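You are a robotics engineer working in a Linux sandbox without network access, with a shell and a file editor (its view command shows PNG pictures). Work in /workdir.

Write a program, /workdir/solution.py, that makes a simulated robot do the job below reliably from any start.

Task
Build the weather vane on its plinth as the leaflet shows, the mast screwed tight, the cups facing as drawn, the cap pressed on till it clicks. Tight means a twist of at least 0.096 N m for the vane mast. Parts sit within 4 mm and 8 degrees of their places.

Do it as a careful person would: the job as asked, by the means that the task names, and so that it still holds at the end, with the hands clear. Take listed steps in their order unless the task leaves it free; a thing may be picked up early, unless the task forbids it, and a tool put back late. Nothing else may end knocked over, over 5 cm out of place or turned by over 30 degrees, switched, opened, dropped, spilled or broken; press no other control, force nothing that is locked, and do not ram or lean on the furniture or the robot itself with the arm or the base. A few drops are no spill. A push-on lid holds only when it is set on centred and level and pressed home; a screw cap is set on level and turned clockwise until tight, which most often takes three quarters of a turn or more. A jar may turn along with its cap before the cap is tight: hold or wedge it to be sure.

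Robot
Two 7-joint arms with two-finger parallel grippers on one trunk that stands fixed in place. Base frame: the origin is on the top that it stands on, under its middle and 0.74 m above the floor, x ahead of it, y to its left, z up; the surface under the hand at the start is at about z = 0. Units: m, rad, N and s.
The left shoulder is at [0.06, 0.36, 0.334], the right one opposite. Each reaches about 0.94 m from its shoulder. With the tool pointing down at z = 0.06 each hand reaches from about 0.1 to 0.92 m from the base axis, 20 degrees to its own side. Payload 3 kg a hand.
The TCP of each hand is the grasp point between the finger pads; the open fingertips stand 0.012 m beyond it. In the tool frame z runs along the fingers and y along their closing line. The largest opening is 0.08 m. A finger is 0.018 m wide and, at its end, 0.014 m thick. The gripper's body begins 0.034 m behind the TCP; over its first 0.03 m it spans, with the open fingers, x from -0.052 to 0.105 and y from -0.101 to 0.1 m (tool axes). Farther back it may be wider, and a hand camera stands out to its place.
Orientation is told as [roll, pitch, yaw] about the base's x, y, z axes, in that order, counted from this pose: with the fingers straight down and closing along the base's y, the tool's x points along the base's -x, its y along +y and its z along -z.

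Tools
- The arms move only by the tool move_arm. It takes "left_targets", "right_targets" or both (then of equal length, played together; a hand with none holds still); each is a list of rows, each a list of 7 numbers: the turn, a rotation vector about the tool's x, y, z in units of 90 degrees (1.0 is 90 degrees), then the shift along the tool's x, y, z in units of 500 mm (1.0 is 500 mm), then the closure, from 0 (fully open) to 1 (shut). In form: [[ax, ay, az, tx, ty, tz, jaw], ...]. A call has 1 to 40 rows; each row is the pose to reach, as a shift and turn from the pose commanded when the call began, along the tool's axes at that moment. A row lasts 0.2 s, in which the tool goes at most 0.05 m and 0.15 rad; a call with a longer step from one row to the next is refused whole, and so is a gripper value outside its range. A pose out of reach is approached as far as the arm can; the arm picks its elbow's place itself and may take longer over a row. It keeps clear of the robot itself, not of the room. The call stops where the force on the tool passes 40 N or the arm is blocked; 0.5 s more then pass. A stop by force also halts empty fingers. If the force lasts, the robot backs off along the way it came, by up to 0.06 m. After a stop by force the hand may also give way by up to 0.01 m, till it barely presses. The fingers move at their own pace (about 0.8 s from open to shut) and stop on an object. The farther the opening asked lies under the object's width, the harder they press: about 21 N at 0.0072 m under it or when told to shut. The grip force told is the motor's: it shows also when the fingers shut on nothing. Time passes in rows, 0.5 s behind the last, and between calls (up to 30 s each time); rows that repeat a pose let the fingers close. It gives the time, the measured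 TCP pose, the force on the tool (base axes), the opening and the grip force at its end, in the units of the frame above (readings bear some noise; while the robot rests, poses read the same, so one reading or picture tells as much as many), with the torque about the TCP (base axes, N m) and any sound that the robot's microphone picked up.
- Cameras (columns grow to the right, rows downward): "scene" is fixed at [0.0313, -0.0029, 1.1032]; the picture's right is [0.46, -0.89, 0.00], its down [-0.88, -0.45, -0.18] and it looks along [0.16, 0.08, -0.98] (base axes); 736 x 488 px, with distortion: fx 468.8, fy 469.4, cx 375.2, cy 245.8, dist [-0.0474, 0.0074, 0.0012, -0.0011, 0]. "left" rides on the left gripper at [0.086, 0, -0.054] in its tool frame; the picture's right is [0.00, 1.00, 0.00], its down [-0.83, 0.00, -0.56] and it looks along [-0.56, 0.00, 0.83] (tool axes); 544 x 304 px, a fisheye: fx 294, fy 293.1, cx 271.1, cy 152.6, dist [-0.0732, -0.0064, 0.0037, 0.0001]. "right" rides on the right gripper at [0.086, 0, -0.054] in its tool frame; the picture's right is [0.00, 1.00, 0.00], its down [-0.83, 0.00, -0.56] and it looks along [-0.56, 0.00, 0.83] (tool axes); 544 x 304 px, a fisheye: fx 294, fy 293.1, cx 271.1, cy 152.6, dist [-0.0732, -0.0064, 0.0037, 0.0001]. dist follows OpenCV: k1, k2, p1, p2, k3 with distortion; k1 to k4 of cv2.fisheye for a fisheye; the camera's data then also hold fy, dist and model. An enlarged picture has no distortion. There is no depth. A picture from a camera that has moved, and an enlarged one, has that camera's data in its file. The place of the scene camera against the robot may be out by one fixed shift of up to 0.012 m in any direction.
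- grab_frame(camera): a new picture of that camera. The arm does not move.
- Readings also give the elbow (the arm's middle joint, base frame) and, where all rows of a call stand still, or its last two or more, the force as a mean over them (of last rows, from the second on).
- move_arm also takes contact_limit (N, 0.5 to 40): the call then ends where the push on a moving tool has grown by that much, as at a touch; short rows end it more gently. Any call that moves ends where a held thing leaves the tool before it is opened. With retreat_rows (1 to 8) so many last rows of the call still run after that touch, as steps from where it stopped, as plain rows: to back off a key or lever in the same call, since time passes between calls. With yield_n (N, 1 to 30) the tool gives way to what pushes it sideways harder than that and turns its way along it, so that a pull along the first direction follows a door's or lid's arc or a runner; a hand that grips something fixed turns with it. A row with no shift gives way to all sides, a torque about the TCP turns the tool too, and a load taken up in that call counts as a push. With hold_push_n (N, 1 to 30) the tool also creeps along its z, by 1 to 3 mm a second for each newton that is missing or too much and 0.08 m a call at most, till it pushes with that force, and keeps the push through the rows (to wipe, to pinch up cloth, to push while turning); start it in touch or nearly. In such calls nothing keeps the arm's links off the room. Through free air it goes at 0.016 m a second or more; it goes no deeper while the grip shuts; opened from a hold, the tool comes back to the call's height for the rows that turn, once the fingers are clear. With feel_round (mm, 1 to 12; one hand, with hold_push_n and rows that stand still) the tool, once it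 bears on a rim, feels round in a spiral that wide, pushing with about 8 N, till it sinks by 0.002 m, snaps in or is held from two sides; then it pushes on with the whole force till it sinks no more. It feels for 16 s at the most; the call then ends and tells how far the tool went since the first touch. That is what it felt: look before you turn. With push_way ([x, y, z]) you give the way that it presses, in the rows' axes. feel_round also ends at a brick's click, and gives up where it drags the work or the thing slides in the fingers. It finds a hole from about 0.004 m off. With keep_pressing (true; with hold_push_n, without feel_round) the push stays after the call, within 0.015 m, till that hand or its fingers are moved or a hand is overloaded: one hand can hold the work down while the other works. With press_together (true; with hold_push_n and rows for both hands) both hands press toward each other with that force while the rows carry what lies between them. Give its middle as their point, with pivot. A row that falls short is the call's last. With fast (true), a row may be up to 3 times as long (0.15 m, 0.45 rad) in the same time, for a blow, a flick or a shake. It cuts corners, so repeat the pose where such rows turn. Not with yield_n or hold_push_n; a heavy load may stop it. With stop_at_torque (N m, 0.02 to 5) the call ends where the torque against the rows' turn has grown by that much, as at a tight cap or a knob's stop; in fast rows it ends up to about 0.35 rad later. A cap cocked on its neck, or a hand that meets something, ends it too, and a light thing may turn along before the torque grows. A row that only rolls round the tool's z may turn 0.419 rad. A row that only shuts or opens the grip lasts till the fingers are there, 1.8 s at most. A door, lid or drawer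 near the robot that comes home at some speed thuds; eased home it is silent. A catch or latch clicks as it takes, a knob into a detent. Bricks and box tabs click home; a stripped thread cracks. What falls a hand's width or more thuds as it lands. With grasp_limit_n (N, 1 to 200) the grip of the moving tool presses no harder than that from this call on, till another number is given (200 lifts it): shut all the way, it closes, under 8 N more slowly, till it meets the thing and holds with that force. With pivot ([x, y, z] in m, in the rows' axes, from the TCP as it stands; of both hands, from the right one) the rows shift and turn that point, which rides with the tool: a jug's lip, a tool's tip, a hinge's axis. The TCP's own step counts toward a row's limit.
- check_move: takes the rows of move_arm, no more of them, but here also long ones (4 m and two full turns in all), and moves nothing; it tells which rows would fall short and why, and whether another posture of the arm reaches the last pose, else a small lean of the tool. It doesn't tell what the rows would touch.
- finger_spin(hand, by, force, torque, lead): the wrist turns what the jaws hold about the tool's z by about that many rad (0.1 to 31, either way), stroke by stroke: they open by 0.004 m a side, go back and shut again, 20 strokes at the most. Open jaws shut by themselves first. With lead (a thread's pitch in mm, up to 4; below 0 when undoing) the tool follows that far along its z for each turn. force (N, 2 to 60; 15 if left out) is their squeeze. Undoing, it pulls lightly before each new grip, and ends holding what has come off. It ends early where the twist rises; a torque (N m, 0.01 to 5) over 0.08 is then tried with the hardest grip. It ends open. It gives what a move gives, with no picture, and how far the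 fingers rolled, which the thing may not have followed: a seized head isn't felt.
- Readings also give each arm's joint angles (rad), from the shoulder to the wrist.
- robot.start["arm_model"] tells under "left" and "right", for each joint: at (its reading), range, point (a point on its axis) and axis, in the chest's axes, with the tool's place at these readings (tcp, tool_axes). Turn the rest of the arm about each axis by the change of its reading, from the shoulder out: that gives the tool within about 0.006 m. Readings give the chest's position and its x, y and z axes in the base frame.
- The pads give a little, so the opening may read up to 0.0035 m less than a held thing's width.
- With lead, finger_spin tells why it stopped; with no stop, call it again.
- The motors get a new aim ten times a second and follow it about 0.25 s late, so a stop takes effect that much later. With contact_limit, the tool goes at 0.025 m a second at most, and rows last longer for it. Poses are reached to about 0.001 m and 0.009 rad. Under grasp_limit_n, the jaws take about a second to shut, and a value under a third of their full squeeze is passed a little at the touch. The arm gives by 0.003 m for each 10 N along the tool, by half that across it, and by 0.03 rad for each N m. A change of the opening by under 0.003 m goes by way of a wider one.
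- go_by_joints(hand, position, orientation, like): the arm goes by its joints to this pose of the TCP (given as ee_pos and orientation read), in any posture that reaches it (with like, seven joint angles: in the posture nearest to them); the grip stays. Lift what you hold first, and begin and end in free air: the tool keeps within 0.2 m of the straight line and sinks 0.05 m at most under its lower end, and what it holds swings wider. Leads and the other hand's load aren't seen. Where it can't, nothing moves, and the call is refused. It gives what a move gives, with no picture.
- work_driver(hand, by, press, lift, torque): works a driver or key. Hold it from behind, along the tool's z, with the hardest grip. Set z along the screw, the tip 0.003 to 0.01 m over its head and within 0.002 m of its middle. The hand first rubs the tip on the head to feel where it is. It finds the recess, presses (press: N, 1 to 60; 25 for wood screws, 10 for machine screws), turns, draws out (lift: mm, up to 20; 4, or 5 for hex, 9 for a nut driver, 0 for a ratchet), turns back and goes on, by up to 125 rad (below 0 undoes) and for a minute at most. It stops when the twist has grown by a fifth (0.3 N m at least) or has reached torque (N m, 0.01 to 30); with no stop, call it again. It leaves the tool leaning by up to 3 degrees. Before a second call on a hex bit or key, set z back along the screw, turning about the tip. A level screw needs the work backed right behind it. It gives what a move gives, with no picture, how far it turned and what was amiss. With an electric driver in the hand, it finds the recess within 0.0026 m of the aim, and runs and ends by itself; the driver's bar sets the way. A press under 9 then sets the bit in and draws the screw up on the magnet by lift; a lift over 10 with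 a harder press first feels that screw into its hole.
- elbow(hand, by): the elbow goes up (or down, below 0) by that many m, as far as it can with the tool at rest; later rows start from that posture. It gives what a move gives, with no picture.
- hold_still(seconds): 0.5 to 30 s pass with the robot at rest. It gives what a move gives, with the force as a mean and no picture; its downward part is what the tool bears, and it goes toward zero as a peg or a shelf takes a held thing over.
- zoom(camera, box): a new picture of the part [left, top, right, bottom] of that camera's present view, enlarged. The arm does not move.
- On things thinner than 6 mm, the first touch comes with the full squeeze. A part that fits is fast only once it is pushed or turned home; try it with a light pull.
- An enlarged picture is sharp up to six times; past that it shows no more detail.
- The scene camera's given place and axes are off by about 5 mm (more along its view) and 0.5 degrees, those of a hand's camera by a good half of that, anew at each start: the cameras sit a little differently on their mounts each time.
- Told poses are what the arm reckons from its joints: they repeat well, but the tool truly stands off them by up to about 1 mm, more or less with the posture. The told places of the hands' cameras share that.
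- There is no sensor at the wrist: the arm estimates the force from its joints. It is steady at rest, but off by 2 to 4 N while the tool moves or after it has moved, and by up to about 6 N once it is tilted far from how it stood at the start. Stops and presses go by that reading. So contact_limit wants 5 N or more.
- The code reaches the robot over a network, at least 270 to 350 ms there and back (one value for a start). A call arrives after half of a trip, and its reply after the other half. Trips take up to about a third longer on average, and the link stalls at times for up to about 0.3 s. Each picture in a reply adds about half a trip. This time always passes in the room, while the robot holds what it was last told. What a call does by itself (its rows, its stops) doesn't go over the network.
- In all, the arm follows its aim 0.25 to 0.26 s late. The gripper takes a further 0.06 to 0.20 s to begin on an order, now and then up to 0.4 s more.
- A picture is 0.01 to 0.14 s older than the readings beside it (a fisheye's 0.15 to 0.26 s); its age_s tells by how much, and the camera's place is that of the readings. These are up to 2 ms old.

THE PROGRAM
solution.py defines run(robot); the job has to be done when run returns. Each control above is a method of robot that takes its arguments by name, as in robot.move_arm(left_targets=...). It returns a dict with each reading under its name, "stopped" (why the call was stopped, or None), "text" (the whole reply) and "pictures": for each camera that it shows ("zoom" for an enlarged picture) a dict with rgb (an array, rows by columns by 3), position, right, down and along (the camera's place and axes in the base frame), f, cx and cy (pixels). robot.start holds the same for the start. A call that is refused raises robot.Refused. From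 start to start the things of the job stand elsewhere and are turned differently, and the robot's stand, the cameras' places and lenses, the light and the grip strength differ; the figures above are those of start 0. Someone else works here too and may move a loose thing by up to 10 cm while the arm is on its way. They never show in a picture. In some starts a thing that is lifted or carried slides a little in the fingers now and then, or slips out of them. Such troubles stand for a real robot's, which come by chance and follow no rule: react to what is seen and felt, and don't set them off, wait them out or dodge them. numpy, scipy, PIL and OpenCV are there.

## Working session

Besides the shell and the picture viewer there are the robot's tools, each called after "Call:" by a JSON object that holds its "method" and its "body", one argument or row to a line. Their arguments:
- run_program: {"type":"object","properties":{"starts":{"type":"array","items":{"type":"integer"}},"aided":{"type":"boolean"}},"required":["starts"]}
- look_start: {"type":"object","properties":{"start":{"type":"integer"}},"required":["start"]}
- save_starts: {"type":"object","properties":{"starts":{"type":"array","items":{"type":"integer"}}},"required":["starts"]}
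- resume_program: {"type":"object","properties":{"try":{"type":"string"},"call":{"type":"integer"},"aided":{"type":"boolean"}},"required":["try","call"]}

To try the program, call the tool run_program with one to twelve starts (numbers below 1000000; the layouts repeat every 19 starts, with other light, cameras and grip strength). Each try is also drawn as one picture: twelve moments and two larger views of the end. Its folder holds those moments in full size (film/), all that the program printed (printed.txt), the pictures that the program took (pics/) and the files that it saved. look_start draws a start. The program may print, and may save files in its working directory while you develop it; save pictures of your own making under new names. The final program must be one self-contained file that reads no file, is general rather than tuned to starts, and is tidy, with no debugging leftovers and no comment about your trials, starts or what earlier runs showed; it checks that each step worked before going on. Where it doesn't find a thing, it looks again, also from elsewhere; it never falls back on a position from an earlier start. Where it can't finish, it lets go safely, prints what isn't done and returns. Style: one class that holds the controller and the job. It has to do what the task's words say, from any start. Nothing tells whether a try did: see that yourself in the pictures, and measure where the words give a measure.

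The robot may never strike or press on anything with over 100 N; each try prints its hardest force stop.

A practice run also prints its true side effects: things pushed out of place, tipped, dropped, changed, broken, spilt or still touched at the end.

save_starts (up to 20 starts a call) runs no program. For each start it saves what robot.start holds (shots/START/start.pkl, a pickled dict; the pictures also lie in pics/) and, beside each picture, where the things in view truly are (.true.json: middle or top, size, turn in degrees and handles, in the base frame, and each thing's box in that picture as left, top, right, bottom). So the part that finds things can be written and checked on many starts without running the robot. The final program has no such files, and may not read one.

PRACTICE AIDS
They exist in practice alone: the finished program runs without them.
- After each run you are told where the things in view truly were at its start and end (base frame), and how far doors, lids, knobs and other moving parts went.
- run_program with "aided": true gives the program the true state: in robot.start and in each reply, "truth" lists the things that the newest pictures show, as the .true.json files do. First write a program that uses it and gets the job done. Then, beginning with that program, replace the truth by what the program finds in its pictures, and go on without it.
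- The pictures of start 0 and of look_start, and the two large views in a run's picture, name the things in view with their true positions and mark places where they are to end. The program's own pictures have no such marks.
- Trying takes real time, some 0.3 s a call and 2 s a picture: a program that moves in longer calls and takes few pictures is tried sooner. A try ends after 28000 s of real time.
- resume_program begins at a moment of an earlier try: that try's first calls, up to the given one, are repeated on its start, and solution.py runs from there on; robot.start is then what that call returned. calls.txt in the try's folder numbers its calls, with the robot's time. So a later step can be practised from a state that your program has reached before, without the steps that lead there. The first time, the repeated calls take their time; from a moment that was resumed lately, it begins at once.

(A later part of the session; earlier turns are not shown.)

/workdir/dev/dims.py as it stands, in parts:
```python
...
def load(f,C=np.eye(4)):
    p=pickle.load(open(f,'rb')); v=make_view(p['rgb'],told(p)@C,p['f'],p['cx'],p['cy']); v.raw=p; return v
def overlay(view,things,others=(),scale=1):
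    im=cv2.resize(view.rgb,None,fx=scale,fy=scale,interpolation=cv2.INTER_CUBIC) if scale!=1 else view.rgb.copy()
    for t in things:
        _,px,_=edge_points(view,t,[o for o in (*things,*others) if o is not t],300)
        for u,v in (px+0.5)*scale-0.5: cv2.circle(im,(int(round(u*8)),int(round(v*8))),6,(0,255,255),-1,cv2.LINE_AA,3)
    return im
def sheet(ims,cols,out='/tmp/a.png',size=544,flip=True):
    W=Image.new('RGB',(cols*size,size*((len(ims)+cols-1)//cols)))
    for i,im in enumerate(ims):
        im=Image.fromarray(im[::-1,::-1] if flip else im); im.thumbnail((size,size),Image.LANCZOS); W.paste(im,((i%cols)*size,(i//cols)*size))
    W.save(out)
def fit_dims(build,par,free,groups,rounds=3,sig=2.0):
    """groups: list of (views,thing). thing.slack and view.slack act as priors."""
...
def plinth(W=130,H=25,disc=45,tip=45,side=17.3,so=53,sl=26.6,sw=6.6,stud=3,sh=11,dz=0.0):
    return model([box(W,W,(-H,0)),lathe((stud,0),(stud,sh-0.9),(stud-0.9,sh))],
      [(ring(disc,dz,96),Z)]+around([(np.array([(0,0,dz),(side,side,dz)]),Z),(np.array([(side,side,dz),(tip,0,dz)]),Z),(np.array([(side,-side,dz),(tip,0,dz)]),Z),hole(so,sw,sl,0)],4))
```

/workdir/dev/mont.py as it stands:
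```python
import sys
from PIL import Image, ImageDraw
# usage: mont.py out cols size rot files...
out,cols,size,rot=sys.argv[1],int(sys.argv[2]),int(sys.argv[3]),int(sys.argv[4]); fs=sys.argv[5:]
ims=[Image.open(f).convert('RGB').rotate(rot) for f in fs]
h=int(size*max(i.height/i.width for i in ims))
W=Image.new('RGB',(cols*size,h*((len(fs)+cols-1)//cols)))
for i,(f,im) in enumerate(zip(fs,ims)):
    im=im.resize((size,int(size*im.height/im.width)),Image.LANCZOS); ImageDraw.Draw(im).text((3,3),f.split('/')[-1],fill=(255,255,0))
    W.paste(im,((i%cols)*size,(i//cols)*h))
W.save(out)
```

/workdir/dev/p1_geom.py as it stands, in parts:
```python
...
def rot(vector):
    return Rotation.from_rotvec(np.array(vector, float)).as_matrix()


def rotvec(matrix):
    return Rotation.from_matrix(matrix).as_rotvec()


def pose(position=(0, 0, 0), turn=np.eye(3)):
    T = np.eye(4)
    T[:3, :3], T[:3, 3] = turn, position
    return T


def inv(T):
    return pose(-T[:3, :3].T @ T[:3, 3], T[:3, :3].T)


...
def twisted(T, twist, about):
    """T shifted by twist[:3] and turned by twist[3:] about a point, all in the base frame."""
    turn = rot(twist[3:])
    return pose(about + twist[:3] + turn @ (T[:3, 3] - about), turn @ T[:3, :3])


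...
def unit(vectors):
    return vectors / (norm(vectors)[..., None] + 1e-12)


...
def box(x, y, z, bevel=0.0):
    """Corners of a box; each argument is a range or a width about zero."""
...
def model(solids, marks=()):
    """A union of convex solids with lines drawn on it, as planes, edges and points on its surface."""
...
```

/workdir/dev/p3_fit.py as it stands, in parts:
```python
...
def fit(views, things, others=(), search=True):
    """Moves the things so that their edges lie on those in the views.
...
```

View /tmp/a.png

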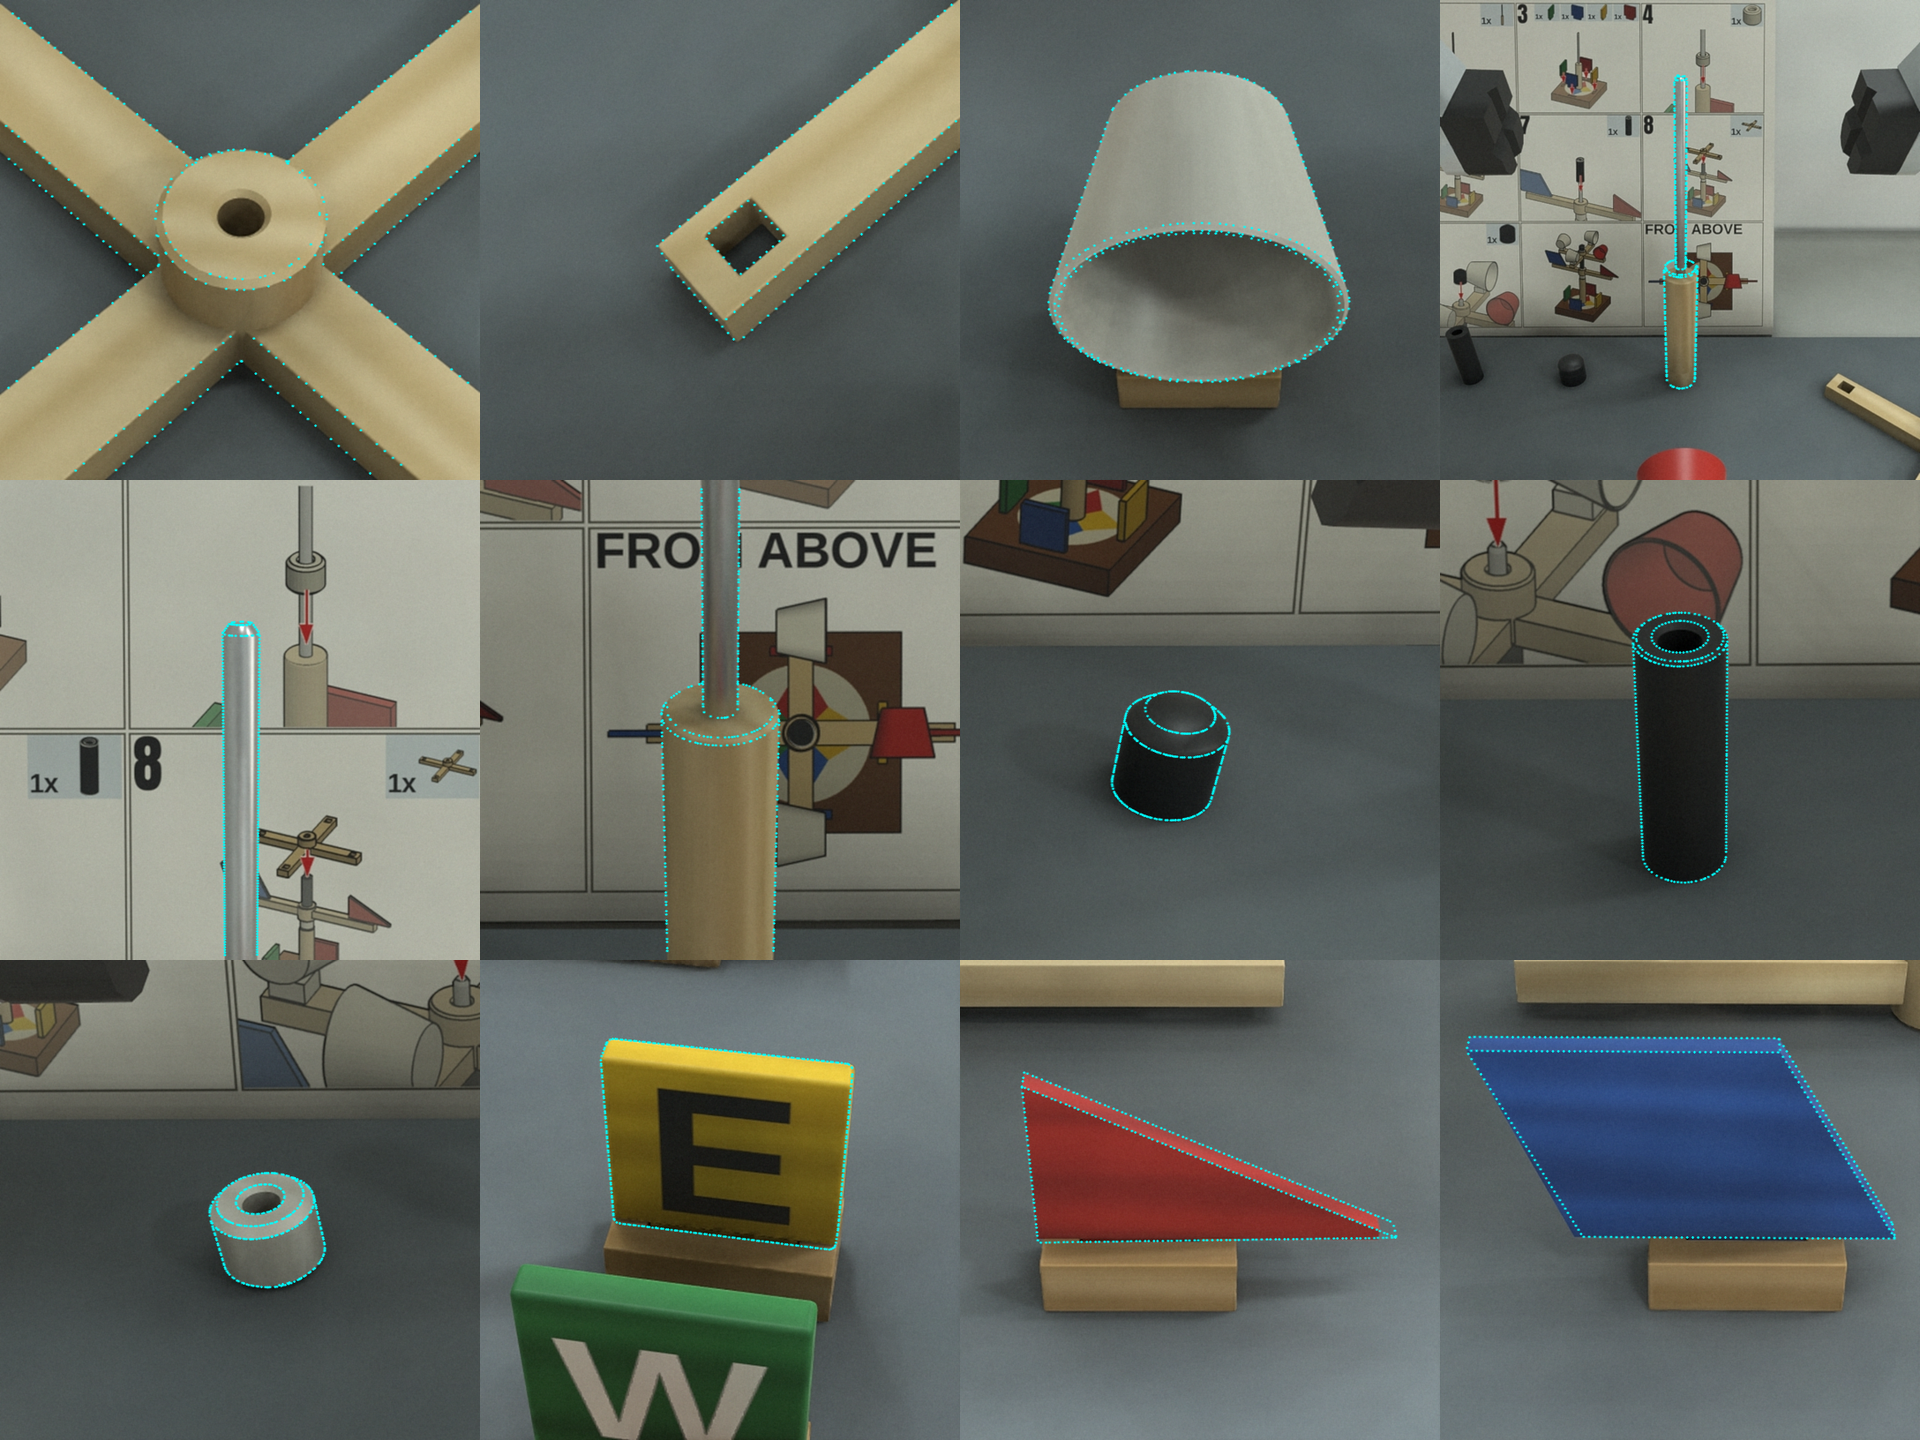

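```bash
cd /workdir; cat > dev/tmp/he.py <<'E'
exec(open('/workdir/dev/dims.py').read())
R0=np.diag([-1.,1.,-1.])
def tool(r,h): return pose(r[h+'_ee_pos'],Rotation.from_euler('xyz',r[h+'_orientation']).as_matrix()@R0)
PL=plinth(H=25,disc=45.27,tip=44.9,side=17.2,so=53,sl=26.4,sw=6.35,stud=3,sh=11.2,dz=0.44)
out={}
for s in (0,1,4,5,12,15):
  st=pickle.load(open(f'/workdir/shots/{s}/start.pkl','rb'))
  tr=json.load(open(f'/workdir/shots/{s}/pics/000_scene.true.json')); tr=tr if isinstance(tr,list) else tr['things']
  yc=[t for t in tr if t['name']=='vane mast'][0]['centre'][1]+0.14
  P0=pose([0.305,yc-0.005,0.044])
  for h in('left','right'):
    vs=[load(f) for f in sorted(glob.glob(f'/workdir/runs/007_start{s}/{h}_pl?.pkl'))]
    A=[];B=[]
    for v in vs:
        t=Record(model=PL,T=P0,slack=np.array([.005,.005,.006,.012,.012,.012])); fit([v],[t]); t.slack=t.slack*3; fit([v],[t],search=False)
        if t.match>0.8: A.append(v.T); B.append(inv(v.T)@t.T)
    def res(x,sc=True):
        C=pose(x[:3],rot(x[3:6])); P=twisted(P0,x[6:12],P0[:3,3]); r=[]
        for a,b in zip(A,B):
            b=b.copy(); b[2,3]*=1+(x[12] if sc else 0)
            E=a@C@b; r+=[*((E[:3,3]-P[:3,3])/0.0005),*(rotvec(E[:3,:3]@P[:3,:3].T)/0.002)]
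        return np.r_[r,x[:3]/0.01,x[3:6]/0.02,x[6:8]/0.002,x[8]/0.0005,x[9:12]/0.001,x[12]/0.05]
    x=least_squares(res,np.zeros(13),kwargs=dict(sc=False),x_scale=1e-3).x; r=res(x,False)[:6*len(A)].reshape(-1,6)
    M=np.mean([inv(tool(v.raw['readings'],h))@v.T for v in vs],0)
    print(s,h,len(A),'C',(x[:3]*1e3).round(1),np.degrees(x[3:6]).round(2),'P',(x[6:9]*1e3).round(1),'rms',(r[:,:3].std()*0.5).round(2),np.degrees(r[:,3:].std()*0.002).round(2),'mount',(M[:3,3]*1e3).round(1),M[:3,2].round(3),'f',round(st['pictures'][h]['f'],1))
    out[s,h]=pose(x[:3],rot(x[3:6]))
pickle.dump(out,open('/workdir/dev/tmp/he.pkl','wb'))
E
python3 dev/tmp/he.py
```

```text
0 left 6 C [-0.5  2.5 -1.4] [-0.23  0.2   0.19] P [-0.3 -0.7 -0.2] rms 0.18 0.06 mount [ 86.1  -0.4 -53.7] [-0.562  0.001  0.827] f 294.0
0 right 6 C [ 0.2  1.3 -5. ] [-0.05 -0.1   0.11] P [-0.5  0.  -0.3] rms 0.2 0.07 mount [ 86.1   0.2 -54.1] [-0.562 -0.     0.827] f 294.0
1 left 6 C [ 2.3  0.6 -2.9] [-0.37  0.18  0.16] P [ 0.2  0.7 -0.3] rms 0.21 0.06 mount [ 86.5   0.2 -53.6] [-0.563  0.001  0.827] f 294.0
1 right 6 C [-1.4  1.4 -5.4] [-0.08  0.12 -0.16] P [ 0.6  0.  -0.2] rms 0.13 0.07 mount [ 86.1   0.1 -54.3] [-0.563 -0.001  0.827] f 294.0
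4 left 6 C [ 0.1 -0.5 -0.5] [-0.15 -0.45 -0.06] P [-0.2 -0.9 -0.2] rms 0.14 0.07 mount [ 86.1  -0.3 -53.8] [-0.562  0.001  0.827] f 294.0
4 right 6 C [-0.5 -0.3 -0.6] [ 0.28 -0.05  0.09] P [-0.2 -0.9 -0.2] rms 0.22 0.09 mount [ 86.2   0.1 -54.3] [-0.562  0.     0.827] f 294.0
5 left 6 C [0.7 0.3 1. ] [0.01 0.03 0.05] P [ 0.6  0.3 -0.2] rms 0.15 0.07 mount [ 85.9   0.1 -53.8] [-0.562  0.001  0.827] f 294.0
5 right 6 C [0.8 0.8 0.1] [-0.02  0.05 -0.26] P [-0.   0.  -0.2] rms 0.24 0.08 mount [ 86.2  -0.1 -54.5] [-0.562  0.     0.827] f 294.0
12 left 6 C [  0.7   0.  -12.5] [-0.1  -0.18 -0.13] P [ 1.2 -0.4 -0.3] rms 0.26 0.05 mount [ 83.9  -0.  -51.1] [-0.563 -0.001  0.827] f 294.0
12 right 6 C [-1.7  0.2 -0.2] [-0.04 -0.08 -0.03] P [ 0.3 -0.5 -0.2] rms 0.18 0.07 mount [ 86.   -0.2 -54.3] [-0.561 -0.001  0.828] f 294.0
15 left 6 C [ 1.9 -0.5 -1.5] [0.   0.06 0.04] P [-0.8 -0.1 -0.3] rms 0.23 0.07 mount [ 86.4  -0.2 -53.5] [-0.562  0.001  0.827] f 294.0
15 right 6 C [ 1.1 -0.8  2.1] [ 0.09 -0.08  0.11] P [ 0.2  0.6 -0.2] rms 0.23 0.09 mount [ 86.2  -0.1 -54.3] [-0.562 -0.     0.827] f 294.0
```

```bash
cd /workdir; cat > dev/tmp/fg.py <<'E'
exec(open('/workdir/dev/dims.py').read())
R0=np.diag([-1.,1.,-1.])
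def tool(r,h): return pose(r[h+'_ee_pos'],Rotation.from_euler('xyz',r[h+'_orientation']).as_matrix()@R0)
HE=pickle.load(open('/workdir/dev/tmp/he.pkl','rb'))
def views(s,h,names=('f80_0','f80_1','f20'),cal=True):
    vs=[]
    for n in names:
        v=load(f'/workdir/runs/007_start{s}/{h}_{n}.pkl',HE[s,h] if cal else np.eye(4)); v.T=inv(tool(v.raw['readings'],h))@v.T; v.o=v.raw['readings'][h+'_opening']; vs.append(v)
    return vs
if __name__=='__main__':
  ims=[]
  for s,h in((15,'left'),(12,'left')):
    for v in views(s,h):
        print(v.o,v.T[:3,3],v.size,v.f)
        o=v.o*500
        m=model([box(18,(sg*o,sg*(o+8.5))[::sg],(-6,12)) for sg in(1,-1)]+[box(18,(sg*(o+8.5),sg*(o+14))[::sg],(-6,9)) for sg in(1,-1)])
        ims.append(overlay(v,[Record(model=m,T=np.eye(4))]))
  sheet(ims,3,size=544)
E
python3 dev/tmp/fg.py
```

```text
0.08 [ 0.08815211  0.00193771 -0.0545628 ] [544 544] 924.7
0.08 [ 0.08815223  0.00193771 -0.05456264] [544 544] 930.7
0.0204 [ 0.08840898  0.00173642 -0.05437934] [544 544] 778.4
0.0799 [ 0.09020217  0.00090468 -0.06156893] [544 544] 924.7
0.0799 [ 0.09020221  0.0009045  -0.06156892] [544 544] 930.7
0.0202 [ 0.09029737  0.00080337 -0.06153971] [544 544] 783.2
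```

View /tmp/a.png

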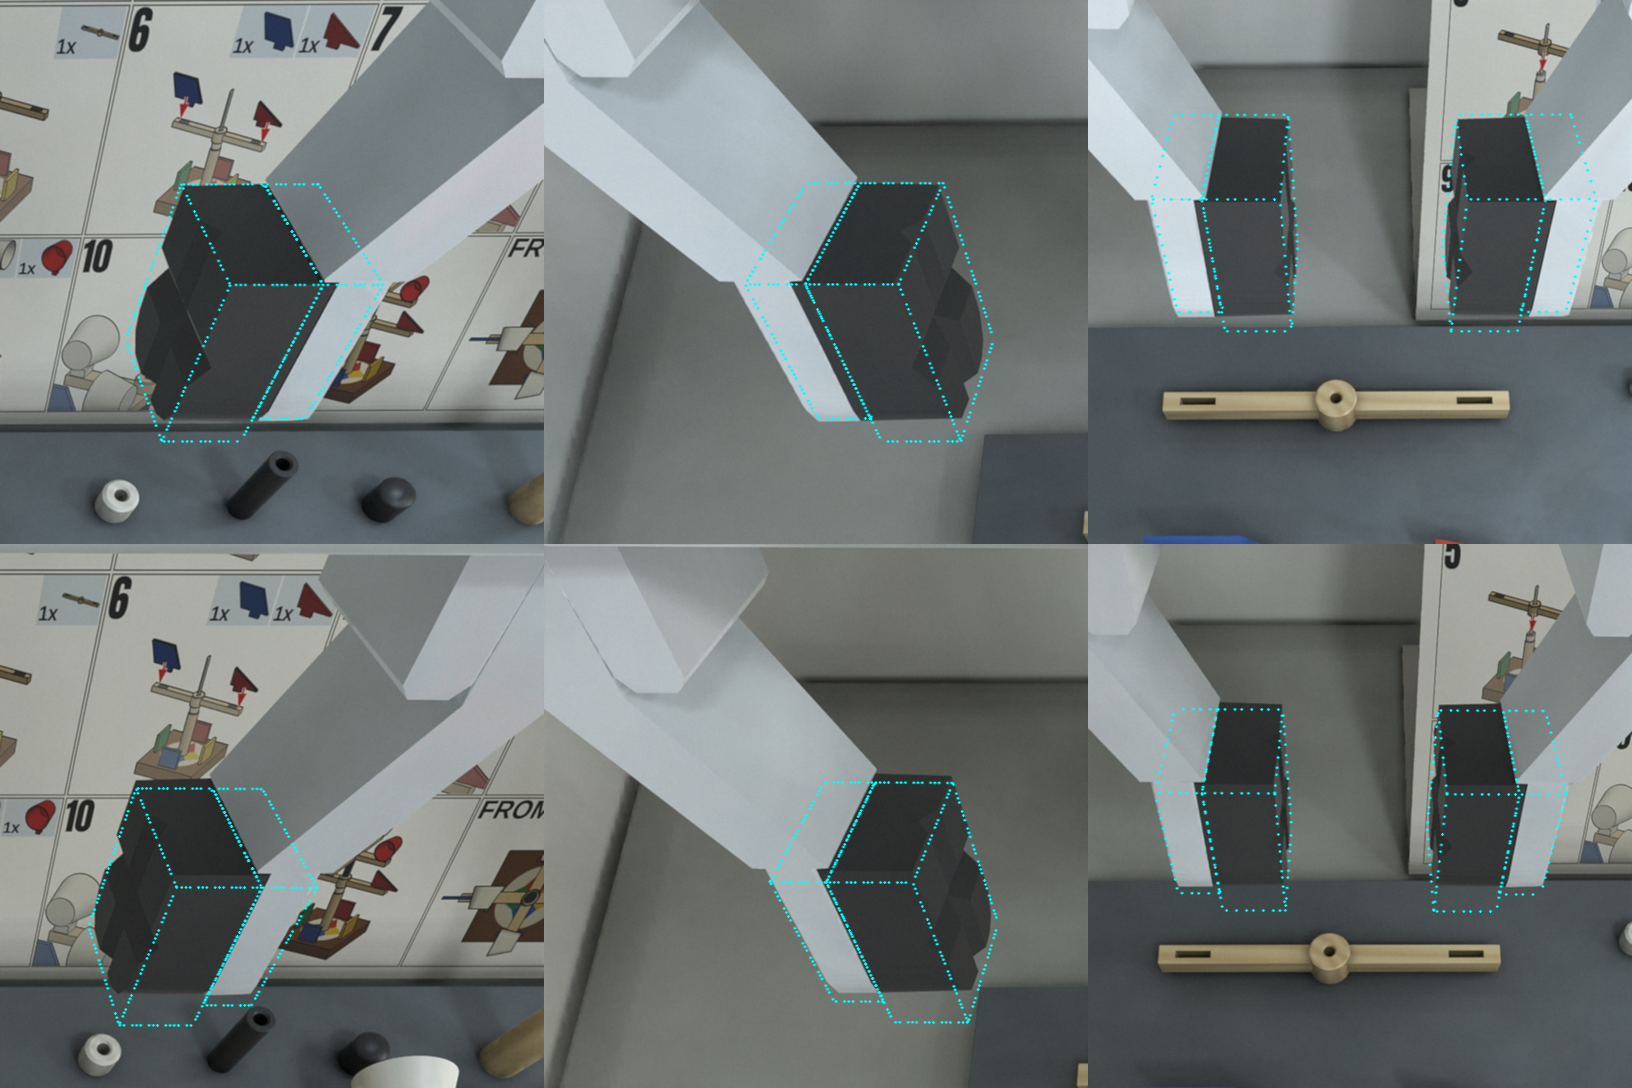

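```bash
cd /workdir; cat > dev/tmp/fg2.py <<'E'
exec(open('/workdir/dev/tmp/fg.py').read().split("if __name__")[0])
def fingers(o=80,zA=-6,zB=-6,yC0=8.5,yC1=8.5,yD0=9.7,yD1=9.7,yE0=15,yE1=14.5,zF=9,yH0=9,yH1=20,yI0=15.5,yI1=27,yG0=9,yG1=20):
    L=[[(9,3,zA),(9,8,zA)],[(-9,1.5,zB),(-9,7.5,zB)],[(-8,yC0,-6),(8,yC1,-6)],[(9,yD0,-5),(9,yD1,6)],[(9,yE0,-5),(9,yE1,6)],[(9,2,zF),(9,12,zF)],
       [(-9,yH0,-7),(-9,yH1,-17)],[(9,yI0,-7),(9,yI1,-20)],[(9,yG0,-7),(9,yG1,-20)]]
    return model([],[((np.array(l)+[0,o/2,0])*[1,s,1],unit(np.array([1,0,-1.]))) for l in L for s in(1,-1)])
import inspect
par={k:v.default for k,v in inspect.signature(fingers).parameters.items()}
par.update(yH1=18,yI0=17,yI1=28)
if len(sys.argv)>1:
    ims=[overlay(v,[Record(model=fingers(**par),T=np.eye(4))],scale=1.5) for v in views(15,'left')[:2]]; sheet(ims,2,size=816); sys.exit()
groups=[]
for k in HE:
    t=Record(T=np.eye(4),T0=np.eye(4),slack=np.array([.0006,.0006,.0008,.0015,.0015,.0015])); groups.append((views(*k)[:2],t))
par=fit_dims(fingers,par,[k for k in par if k!='o'],groups,rounds=4)
for k,(vs,t) in zip(HE,groups): print(k,(t.T[:3,3]*1e3).round(2),np.degrees(rotvec(t.T[:3,:3])).round(2))
sheet([overlay(v,[t]) for vs,t in groups[::3] for v in vs],4,size=480)
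pickle.dump(par,open('/workdir/dev/tmp/fpar.pkl','wb'))
E
python3 dev/tmp/fg2.py 1
```

```text
(no output)
```

View /tmp/a.png

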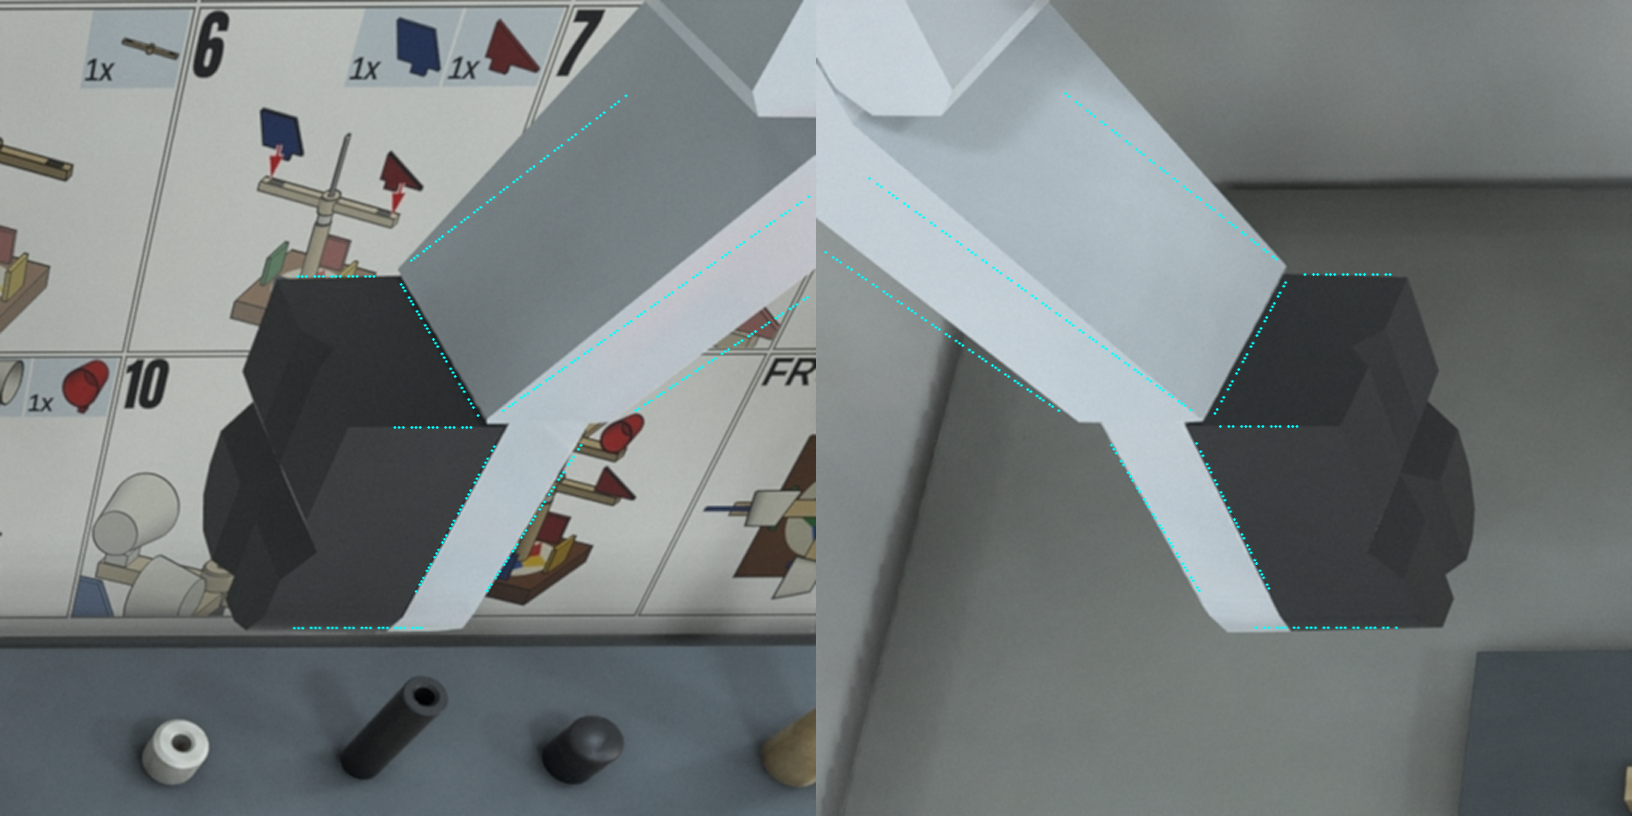

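```bash
cd /workdir; sed -i 's/par.update(yH1=18,yI0=17,yI1=28)/par.update(yH1=14,yH0=8.8,yI0=16.8,yI1=26,yG1=17.5,yG0=8.8)/' dev/tmp/fg2.py; python3 dev/tmp/fg2.py
```

```text
zA=-6.06(0.16) zB=-5.84(0.16) yC0=8.47(0.16) yC1=8.47(0.16) yD0=9.43(0.10) yD1=9.39(0.10) yE0=14.38(0.12) yE1=14.28(0.11) zF=9.01(0.18) yH0=8.36(0.13) yH1=13.53(0.13) yI0=16.14(0.18) yI1=24.92(0.18) yG0=8.40(0.17) yG1=17.04(0.17) med 0.24
(0, 'left') [ 0.09 -0.86  0.04] [ 0.07 -0.04 -0.01]
(0, 'right') [ 0.01  0.   -0.55] [ 0.06  0.02 -0.02]
(1, 'left') [-0.03  0.87 -0.06] [ 0.04 -0.06 -0.05]
(1, 'right') [-0.44  0.45 -0.52] [-0.01 -0.01  0.01]
(4, 'left') [ 0.61 -0.76  0.06] [ 0.04  0.01 -0.  ]
(4, 'right') [ 0.34  0.18 -0.34] [0.04 0.06 0.  ]
(5, 'left') [-0.84  0.39 -0.48] [-0.06  0.    0.03]
(5, 'right') [-0.5  -0.07 -0.52] [-0.05  0.03  0.05]
(12, 'left') [-1.2   0.09 -0.43] [ 0.08  0.   -0.04]
(12, 'right') [-0.17 -0.04 -0.56] [ 0.02 -0.    0.02]
(15, 'left') [ 0.64  0.09 -0.38] [ 0.01 -0.02 -0.01]
(15, 'right') [ 0.24  0.59 -0.58] [0.01 0.01 0.01]
```

View /tmp/a.png

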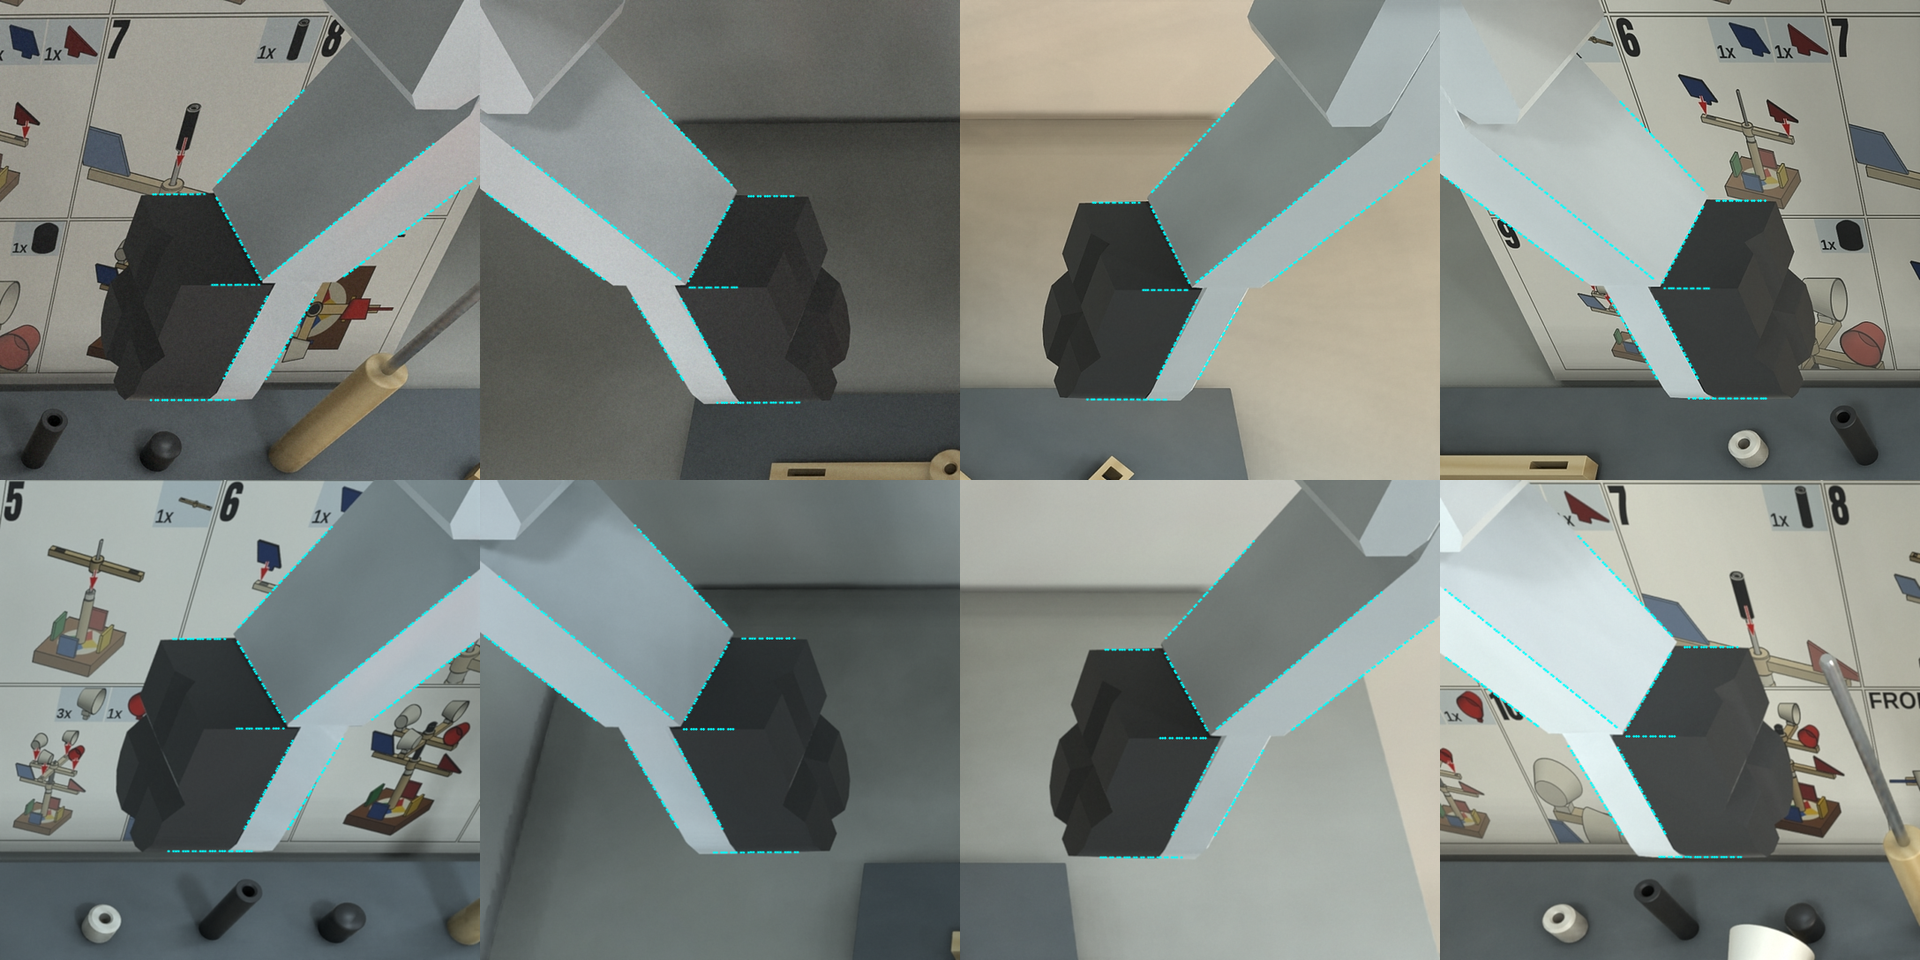

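```bash
cd /workdir; cat > dev/tmp/t.py <<'E'
exec(open('/workdir/dev/tmp/fg.py').read().split("if __name__")[0])
for s,h in((12,'left'),(0,'left'),(4,'right')):
    A=[];b=[]
    for f in sorted(glob.glob(f'/workdir/runs/007_start{s}/{h}_*.pkl')):
        v=load(f); r=v.raw['readings']; T=tool(r,h); M=inv(T)@v.T
        if 'pl' in f or 'f20' in f or 'ov0' in f: print(f[-12:],r[h+'_orientation'],(M[:3,3]*1e3).round(2),np.degrees(rotvec(M[:3,:3])).round(2),v.raw['position'],v.raw['along'])
        A.append(np.hstack([T[:3,:3],np.eye(3)])); b.append(v.T[:3,3]-T[:3,3])
    A=np.vstack(A);b=np.concatenate(b); x=np.linalg.lstsq(A,b,rcond=None)[0]; print((x*1e3).round(2),(A@x-b).std()*1e3)
E
python3 dev/tmp/t.py
```

```text
left_f20.pkl [0.0, 0.298, -0.005] [ 8.33e+01  8.00e-02 -5.12e+01] [-26.72 -26.94  87.09] [0.2421 0.2404 0.4364] [ 0.2954 -0.0039 -0.9554]
left_ov0.pkl [0.0, 0.298, -0.005] [ 83.21   0.18 -51.23] [-26.72 -26.95  87.09] [0.2421 0.2404 0.4365] [ 0.2955 -0.004  -0.9553]
left_pl0.pkl [0.004, 0.501, 0.002] [ 82.97  -0.1  -51.36] [-26.64 -27.02  87.1 ] [ 0.2815 -0.0058  0.2988] [ 9.660e-02 -6.000e-04 -9.953e-01]
left_pl1.pkl [0.0, -0.002, 0.602] [ 83.34  -0.66 -51.07] [-26.61 -26.74  87.23] [ 0.1874 -0.0863  0.2556] [ 0.464   0.3163 -0.8275]
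left_pl2.pkl [-0.002, 0.0, -1.201] [ 83.82   0.86 -50.9 ] [-26.85 -26.87  87.08] [0.2541 0.129  0.2558] [ 0.2018 -0.5261 -0.8262]
left_pl3.pkl [-0.005, 0.201, -2.002] [ 84.72   0.36 -51.02] [-27.03 -26.75  87.  ] [0.3476 0.0847 0.2806] [-0.163  -0.3519 -0.9217]
left_pl4.pkl [-0.003, 0.096, 2.3] [ 84.85  -0.8  -51.  ] [-26.82 -26.69  87.02] [ 0.3877 -0.0966  0.2688] [-0.3191  0.3583 -0.8774]
left_pl5.pkl [0.0, 0.0, -0.496] [ 83.46   0.21 -51.1 ] [-26.8  -26.95  87.17] [0.1796 0.0631 0.2563] [ 0.4946 -0.2701 -0.8261]
[ 84.19  -0.11 -51.45   0.89   0.16  -0.47] 0.11448729830073108
left_f20.pkl [0.002, 0.298, -0.002] [ 86.19  -1.03 -53.45] [-26.72 -26.83  87.  ] [0.24  0.239 0.439] [ 2.943e-01  2.000e-04 -9.557e-01]
left_ov0.pkl [0.002, 0.298, -0.002] [ 86.22  -0.73 -53.55] [-26.71 -26.84  87.  ] [0.24   0.2391 0.4391] [ 2.943e-01  1.000e-04 -9.557e-01]
left_pl0.pkl [0.002, 0.501, 0.0] [ 86.23  -0.69 -53.57] [-26.62 -27.02  86.94] [0.28   0.0941 0.3022] [ 0.0967 -0.0019 -0.9953]
left_pl1.pkl [0.003, -0.004, 0.597] [ 86.83  -0.52 -53.95] [-26.74 -26.66  87.07] [0.1838 0.012  0.2586] [ 0.4643  0.3197 -0.8259]
left_pl2.pkl [0.002, -0.004, -1.202] [ 85.55  -0.73 -54.04] [-26.76 -26.74  86.91] [0.2512 0.2301 0.2586] [ 0.2062 -0.5259 -0.8252]
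left_pl3.pkl [-0.002, 0.203, -2.005] [ 85.63  -0.69 -53.74] [-26.98 -26.72  86.81] [0.3464 0.1855 0.2831] [-0.16   -0.3506 -0.9228]
left_pl4.pkl [0.003, 0.1, 2.297] [ 86.33   0.42 -53.55] [-26.87 -26.74  86.92] [0.3868 0.0018 0.2721] [-0.3204  0.3537 -0.8787]
left_pl5.pkl [0.006, 0.002, -0.503] [ 85.96  -0.46 -53.53] [-26.74 -26.92  87.02] [0.1772 0.1641 0.2588] [ 0.4933 -0.2677 -0.8277]
[ 86.07  -0.28 -53.95  -0.29  -0.51  -0.29] 0.14569390611882177
ight_f20.pkl [-0.002, 0.302, 0.003] [ 86.7    0.09 -54.06] [-26.77 -26.74  87.06] [ 0.24   -0.2397  0.4399] [ 2.899e-01 -3.000e-04 -9.571e-01]
ight_ov0.pkl [-0.002, 0.302, 0.003] [ 86.67   0.09 -53.96] [-26.76 -26.74  87.06] [ 0.24   -0.2397  0.4399] [ 2.899e-01 -4.000e-04 -9.571e-01]
ight_pl0.pkl [0.003, 0.501, 0.003] [ 86.34  -0.39 -54.19] [-26.9  -26.72  87.06] [ 0.2802 -0.0053  0.3026] [ 0.0963  0.0047 -0.9954]
ight_pl1.pkl [0.0, -0.002, -0.601] [ 85.84  -0.37 -54.27] [-26.65 -26.74  86.96] [0.1843 0.0774 0.2596] [ 0.4635 -0.3181 -0.827 ]
ight_pl2.pkl [-0.002, -0.003, 1.199] [ 86.56   0.42 -54.36] [-26.86 -26.75  87.16] [ 0.2518 -0.1411  0.259 ] [ 0.206   0.5259 -0.8253]
ight_pl3.pkl [0.002, 0.101, 2.4] [ 86.43   0.81 -54.26] [-26.81 -26.87  87.15] [ 0.396  -0.0887  0.2724] [-0.352   0.3215 -0.8791]
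ight_pl4.pkl [-0.004, 0.098, -2.679] [ 85.78   0.15 -54.37] [-26.8  -26.81  87.17] [0.4153 0.0497 0.2724] [-0.43   -0.2101 -0.878 ]
ight_pl5.pkl [0.004, 0.002, 0.501] [ 86.39   0.26 -54.13] [-26.71 -26.8   87.  ] [ 0.1767 -0.0751  0.2596] [ 0.4898  0.2714 -0.8285]
[ 86.11   0.28 -53.51  -0.3   -0.29   0.7 ] 0.15352249012145414
```

```bash
cd /workdir; sed -e 's/A.append(v.T); B/A.append(tool(v.raw["readings"],h)@pose([.086,0,-.054],Rotation.from_matrix(np.array([[0,1,0],[-0.827,0,-0.562],[-0.562,0,0.827]]).T).as_matrix())); B/' -e 's/he.pkl/he2.pkl/' dev/tmp/he.py > dev/tmp/he2.py; python3 dev/tmp/he2.py | cut -c1-110
```

```text
0 left 6 C [-0.6  2.3 -1.4] [-0.24  0.23  0.09] P [-0.   0.3 -0.1] rms 0.21 0.09 mount [ 86.1  -0.4 -53.7] [-0
0 right 6 C [ 0.4  1.4 -5.2] [-0.03 -0.1   0.07] P [-0.2  0.3 -0.1] rms 0.22 0.09 mount [ 86.1   0.2 -54.1] [-
1 left 6 C [ 2.2  0.2 -2.9] [-0.39  0.22  0.23] P [ 0.  -0.  -0.1] rms 0.23 0.08 mount [ 86.5   0.2 -53.6] [-0
1 right 6 C [-1.4  1.5 -5.8] [-0.09  0.11 -0.06] P [ 0.1 -0.1 -0.1] rms 0.14 0.07 mount [ 86.1   0.1 -54.3] [-
4 left 6 C [ 0.2 -0.7 -0.4] [-0.15 -0.42 -0.14] P [ 0.2 -0.1 -0.2] rms 0.2 0.1 mount [ 86.1  -0.3 -53.8] [-0.5
4 right 6 C [-0.4 -0.2 -0.9] [ 0.28 -0.04  0.09] P [ 0.1 -0.7 -0.1] rms 0.13 0.1 mount [ 86.2   0.1 -54.3] [-0
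5 left 6 C [ 0.6 -0.   1.3] [0.01 0.08 0.07] P [-0.1 -0.  -0.3] rms 0.19 0.07 mount [ 85.9   0.1 -53.8] [-0.56
5 right 6 C [ 0.8  0.9 -0.6] [-0.02  0.07 -0.2 ] P [-0.3 -0.1  0. ] rms 0.15 0.07 mount [ 86.2  -0.1 -54.5] [-
12 left 6 C [ 0.6 -0.1 -9.2] [-0.12 -0.2  -0.09] P [ 0.2  0.2 -0.1] rms 0.2 0.06 mount [ 83.9  -0.  -51.1] [-0
12 right 6 C [-1.8  0.4 -0.5] [ 0.   -0.12  0.03] P [ 0.1  0.2 -0.1] rms 0.15 0.08 mount [ 86.   -0.2 -54.3] [
15 left 6 C [ 1.9 -0.8 -1.4] [-0.01  0.09 -0.01] P [-0.1  0.1 -0.1] rms 0.18 0.07 mount [ 86.4  -0.2 -53.5] [-
15 right 6 C [ 1.  -0.7  1.6] [ 0.09 -0.07  0.11] P [ 0.1  0.2 -0.2] rms 0.16 0.09 mount [ 86.2  -0.1 -54.3] [
```

```bash
cd /workdir; grep -A1 '^plan' runs/003_start14/printed.txt | cut -c1-330 | sed -e 's/F \[.*q /q /' | head -24; cd runs/004_start14; python3 ../../dev/mont.py /tmp/a.png 3 600 180 hand_side.png hand_front.png hand_back.png cam_side.png finger_front.png finger_shut.png
```

```text
(no output)
```

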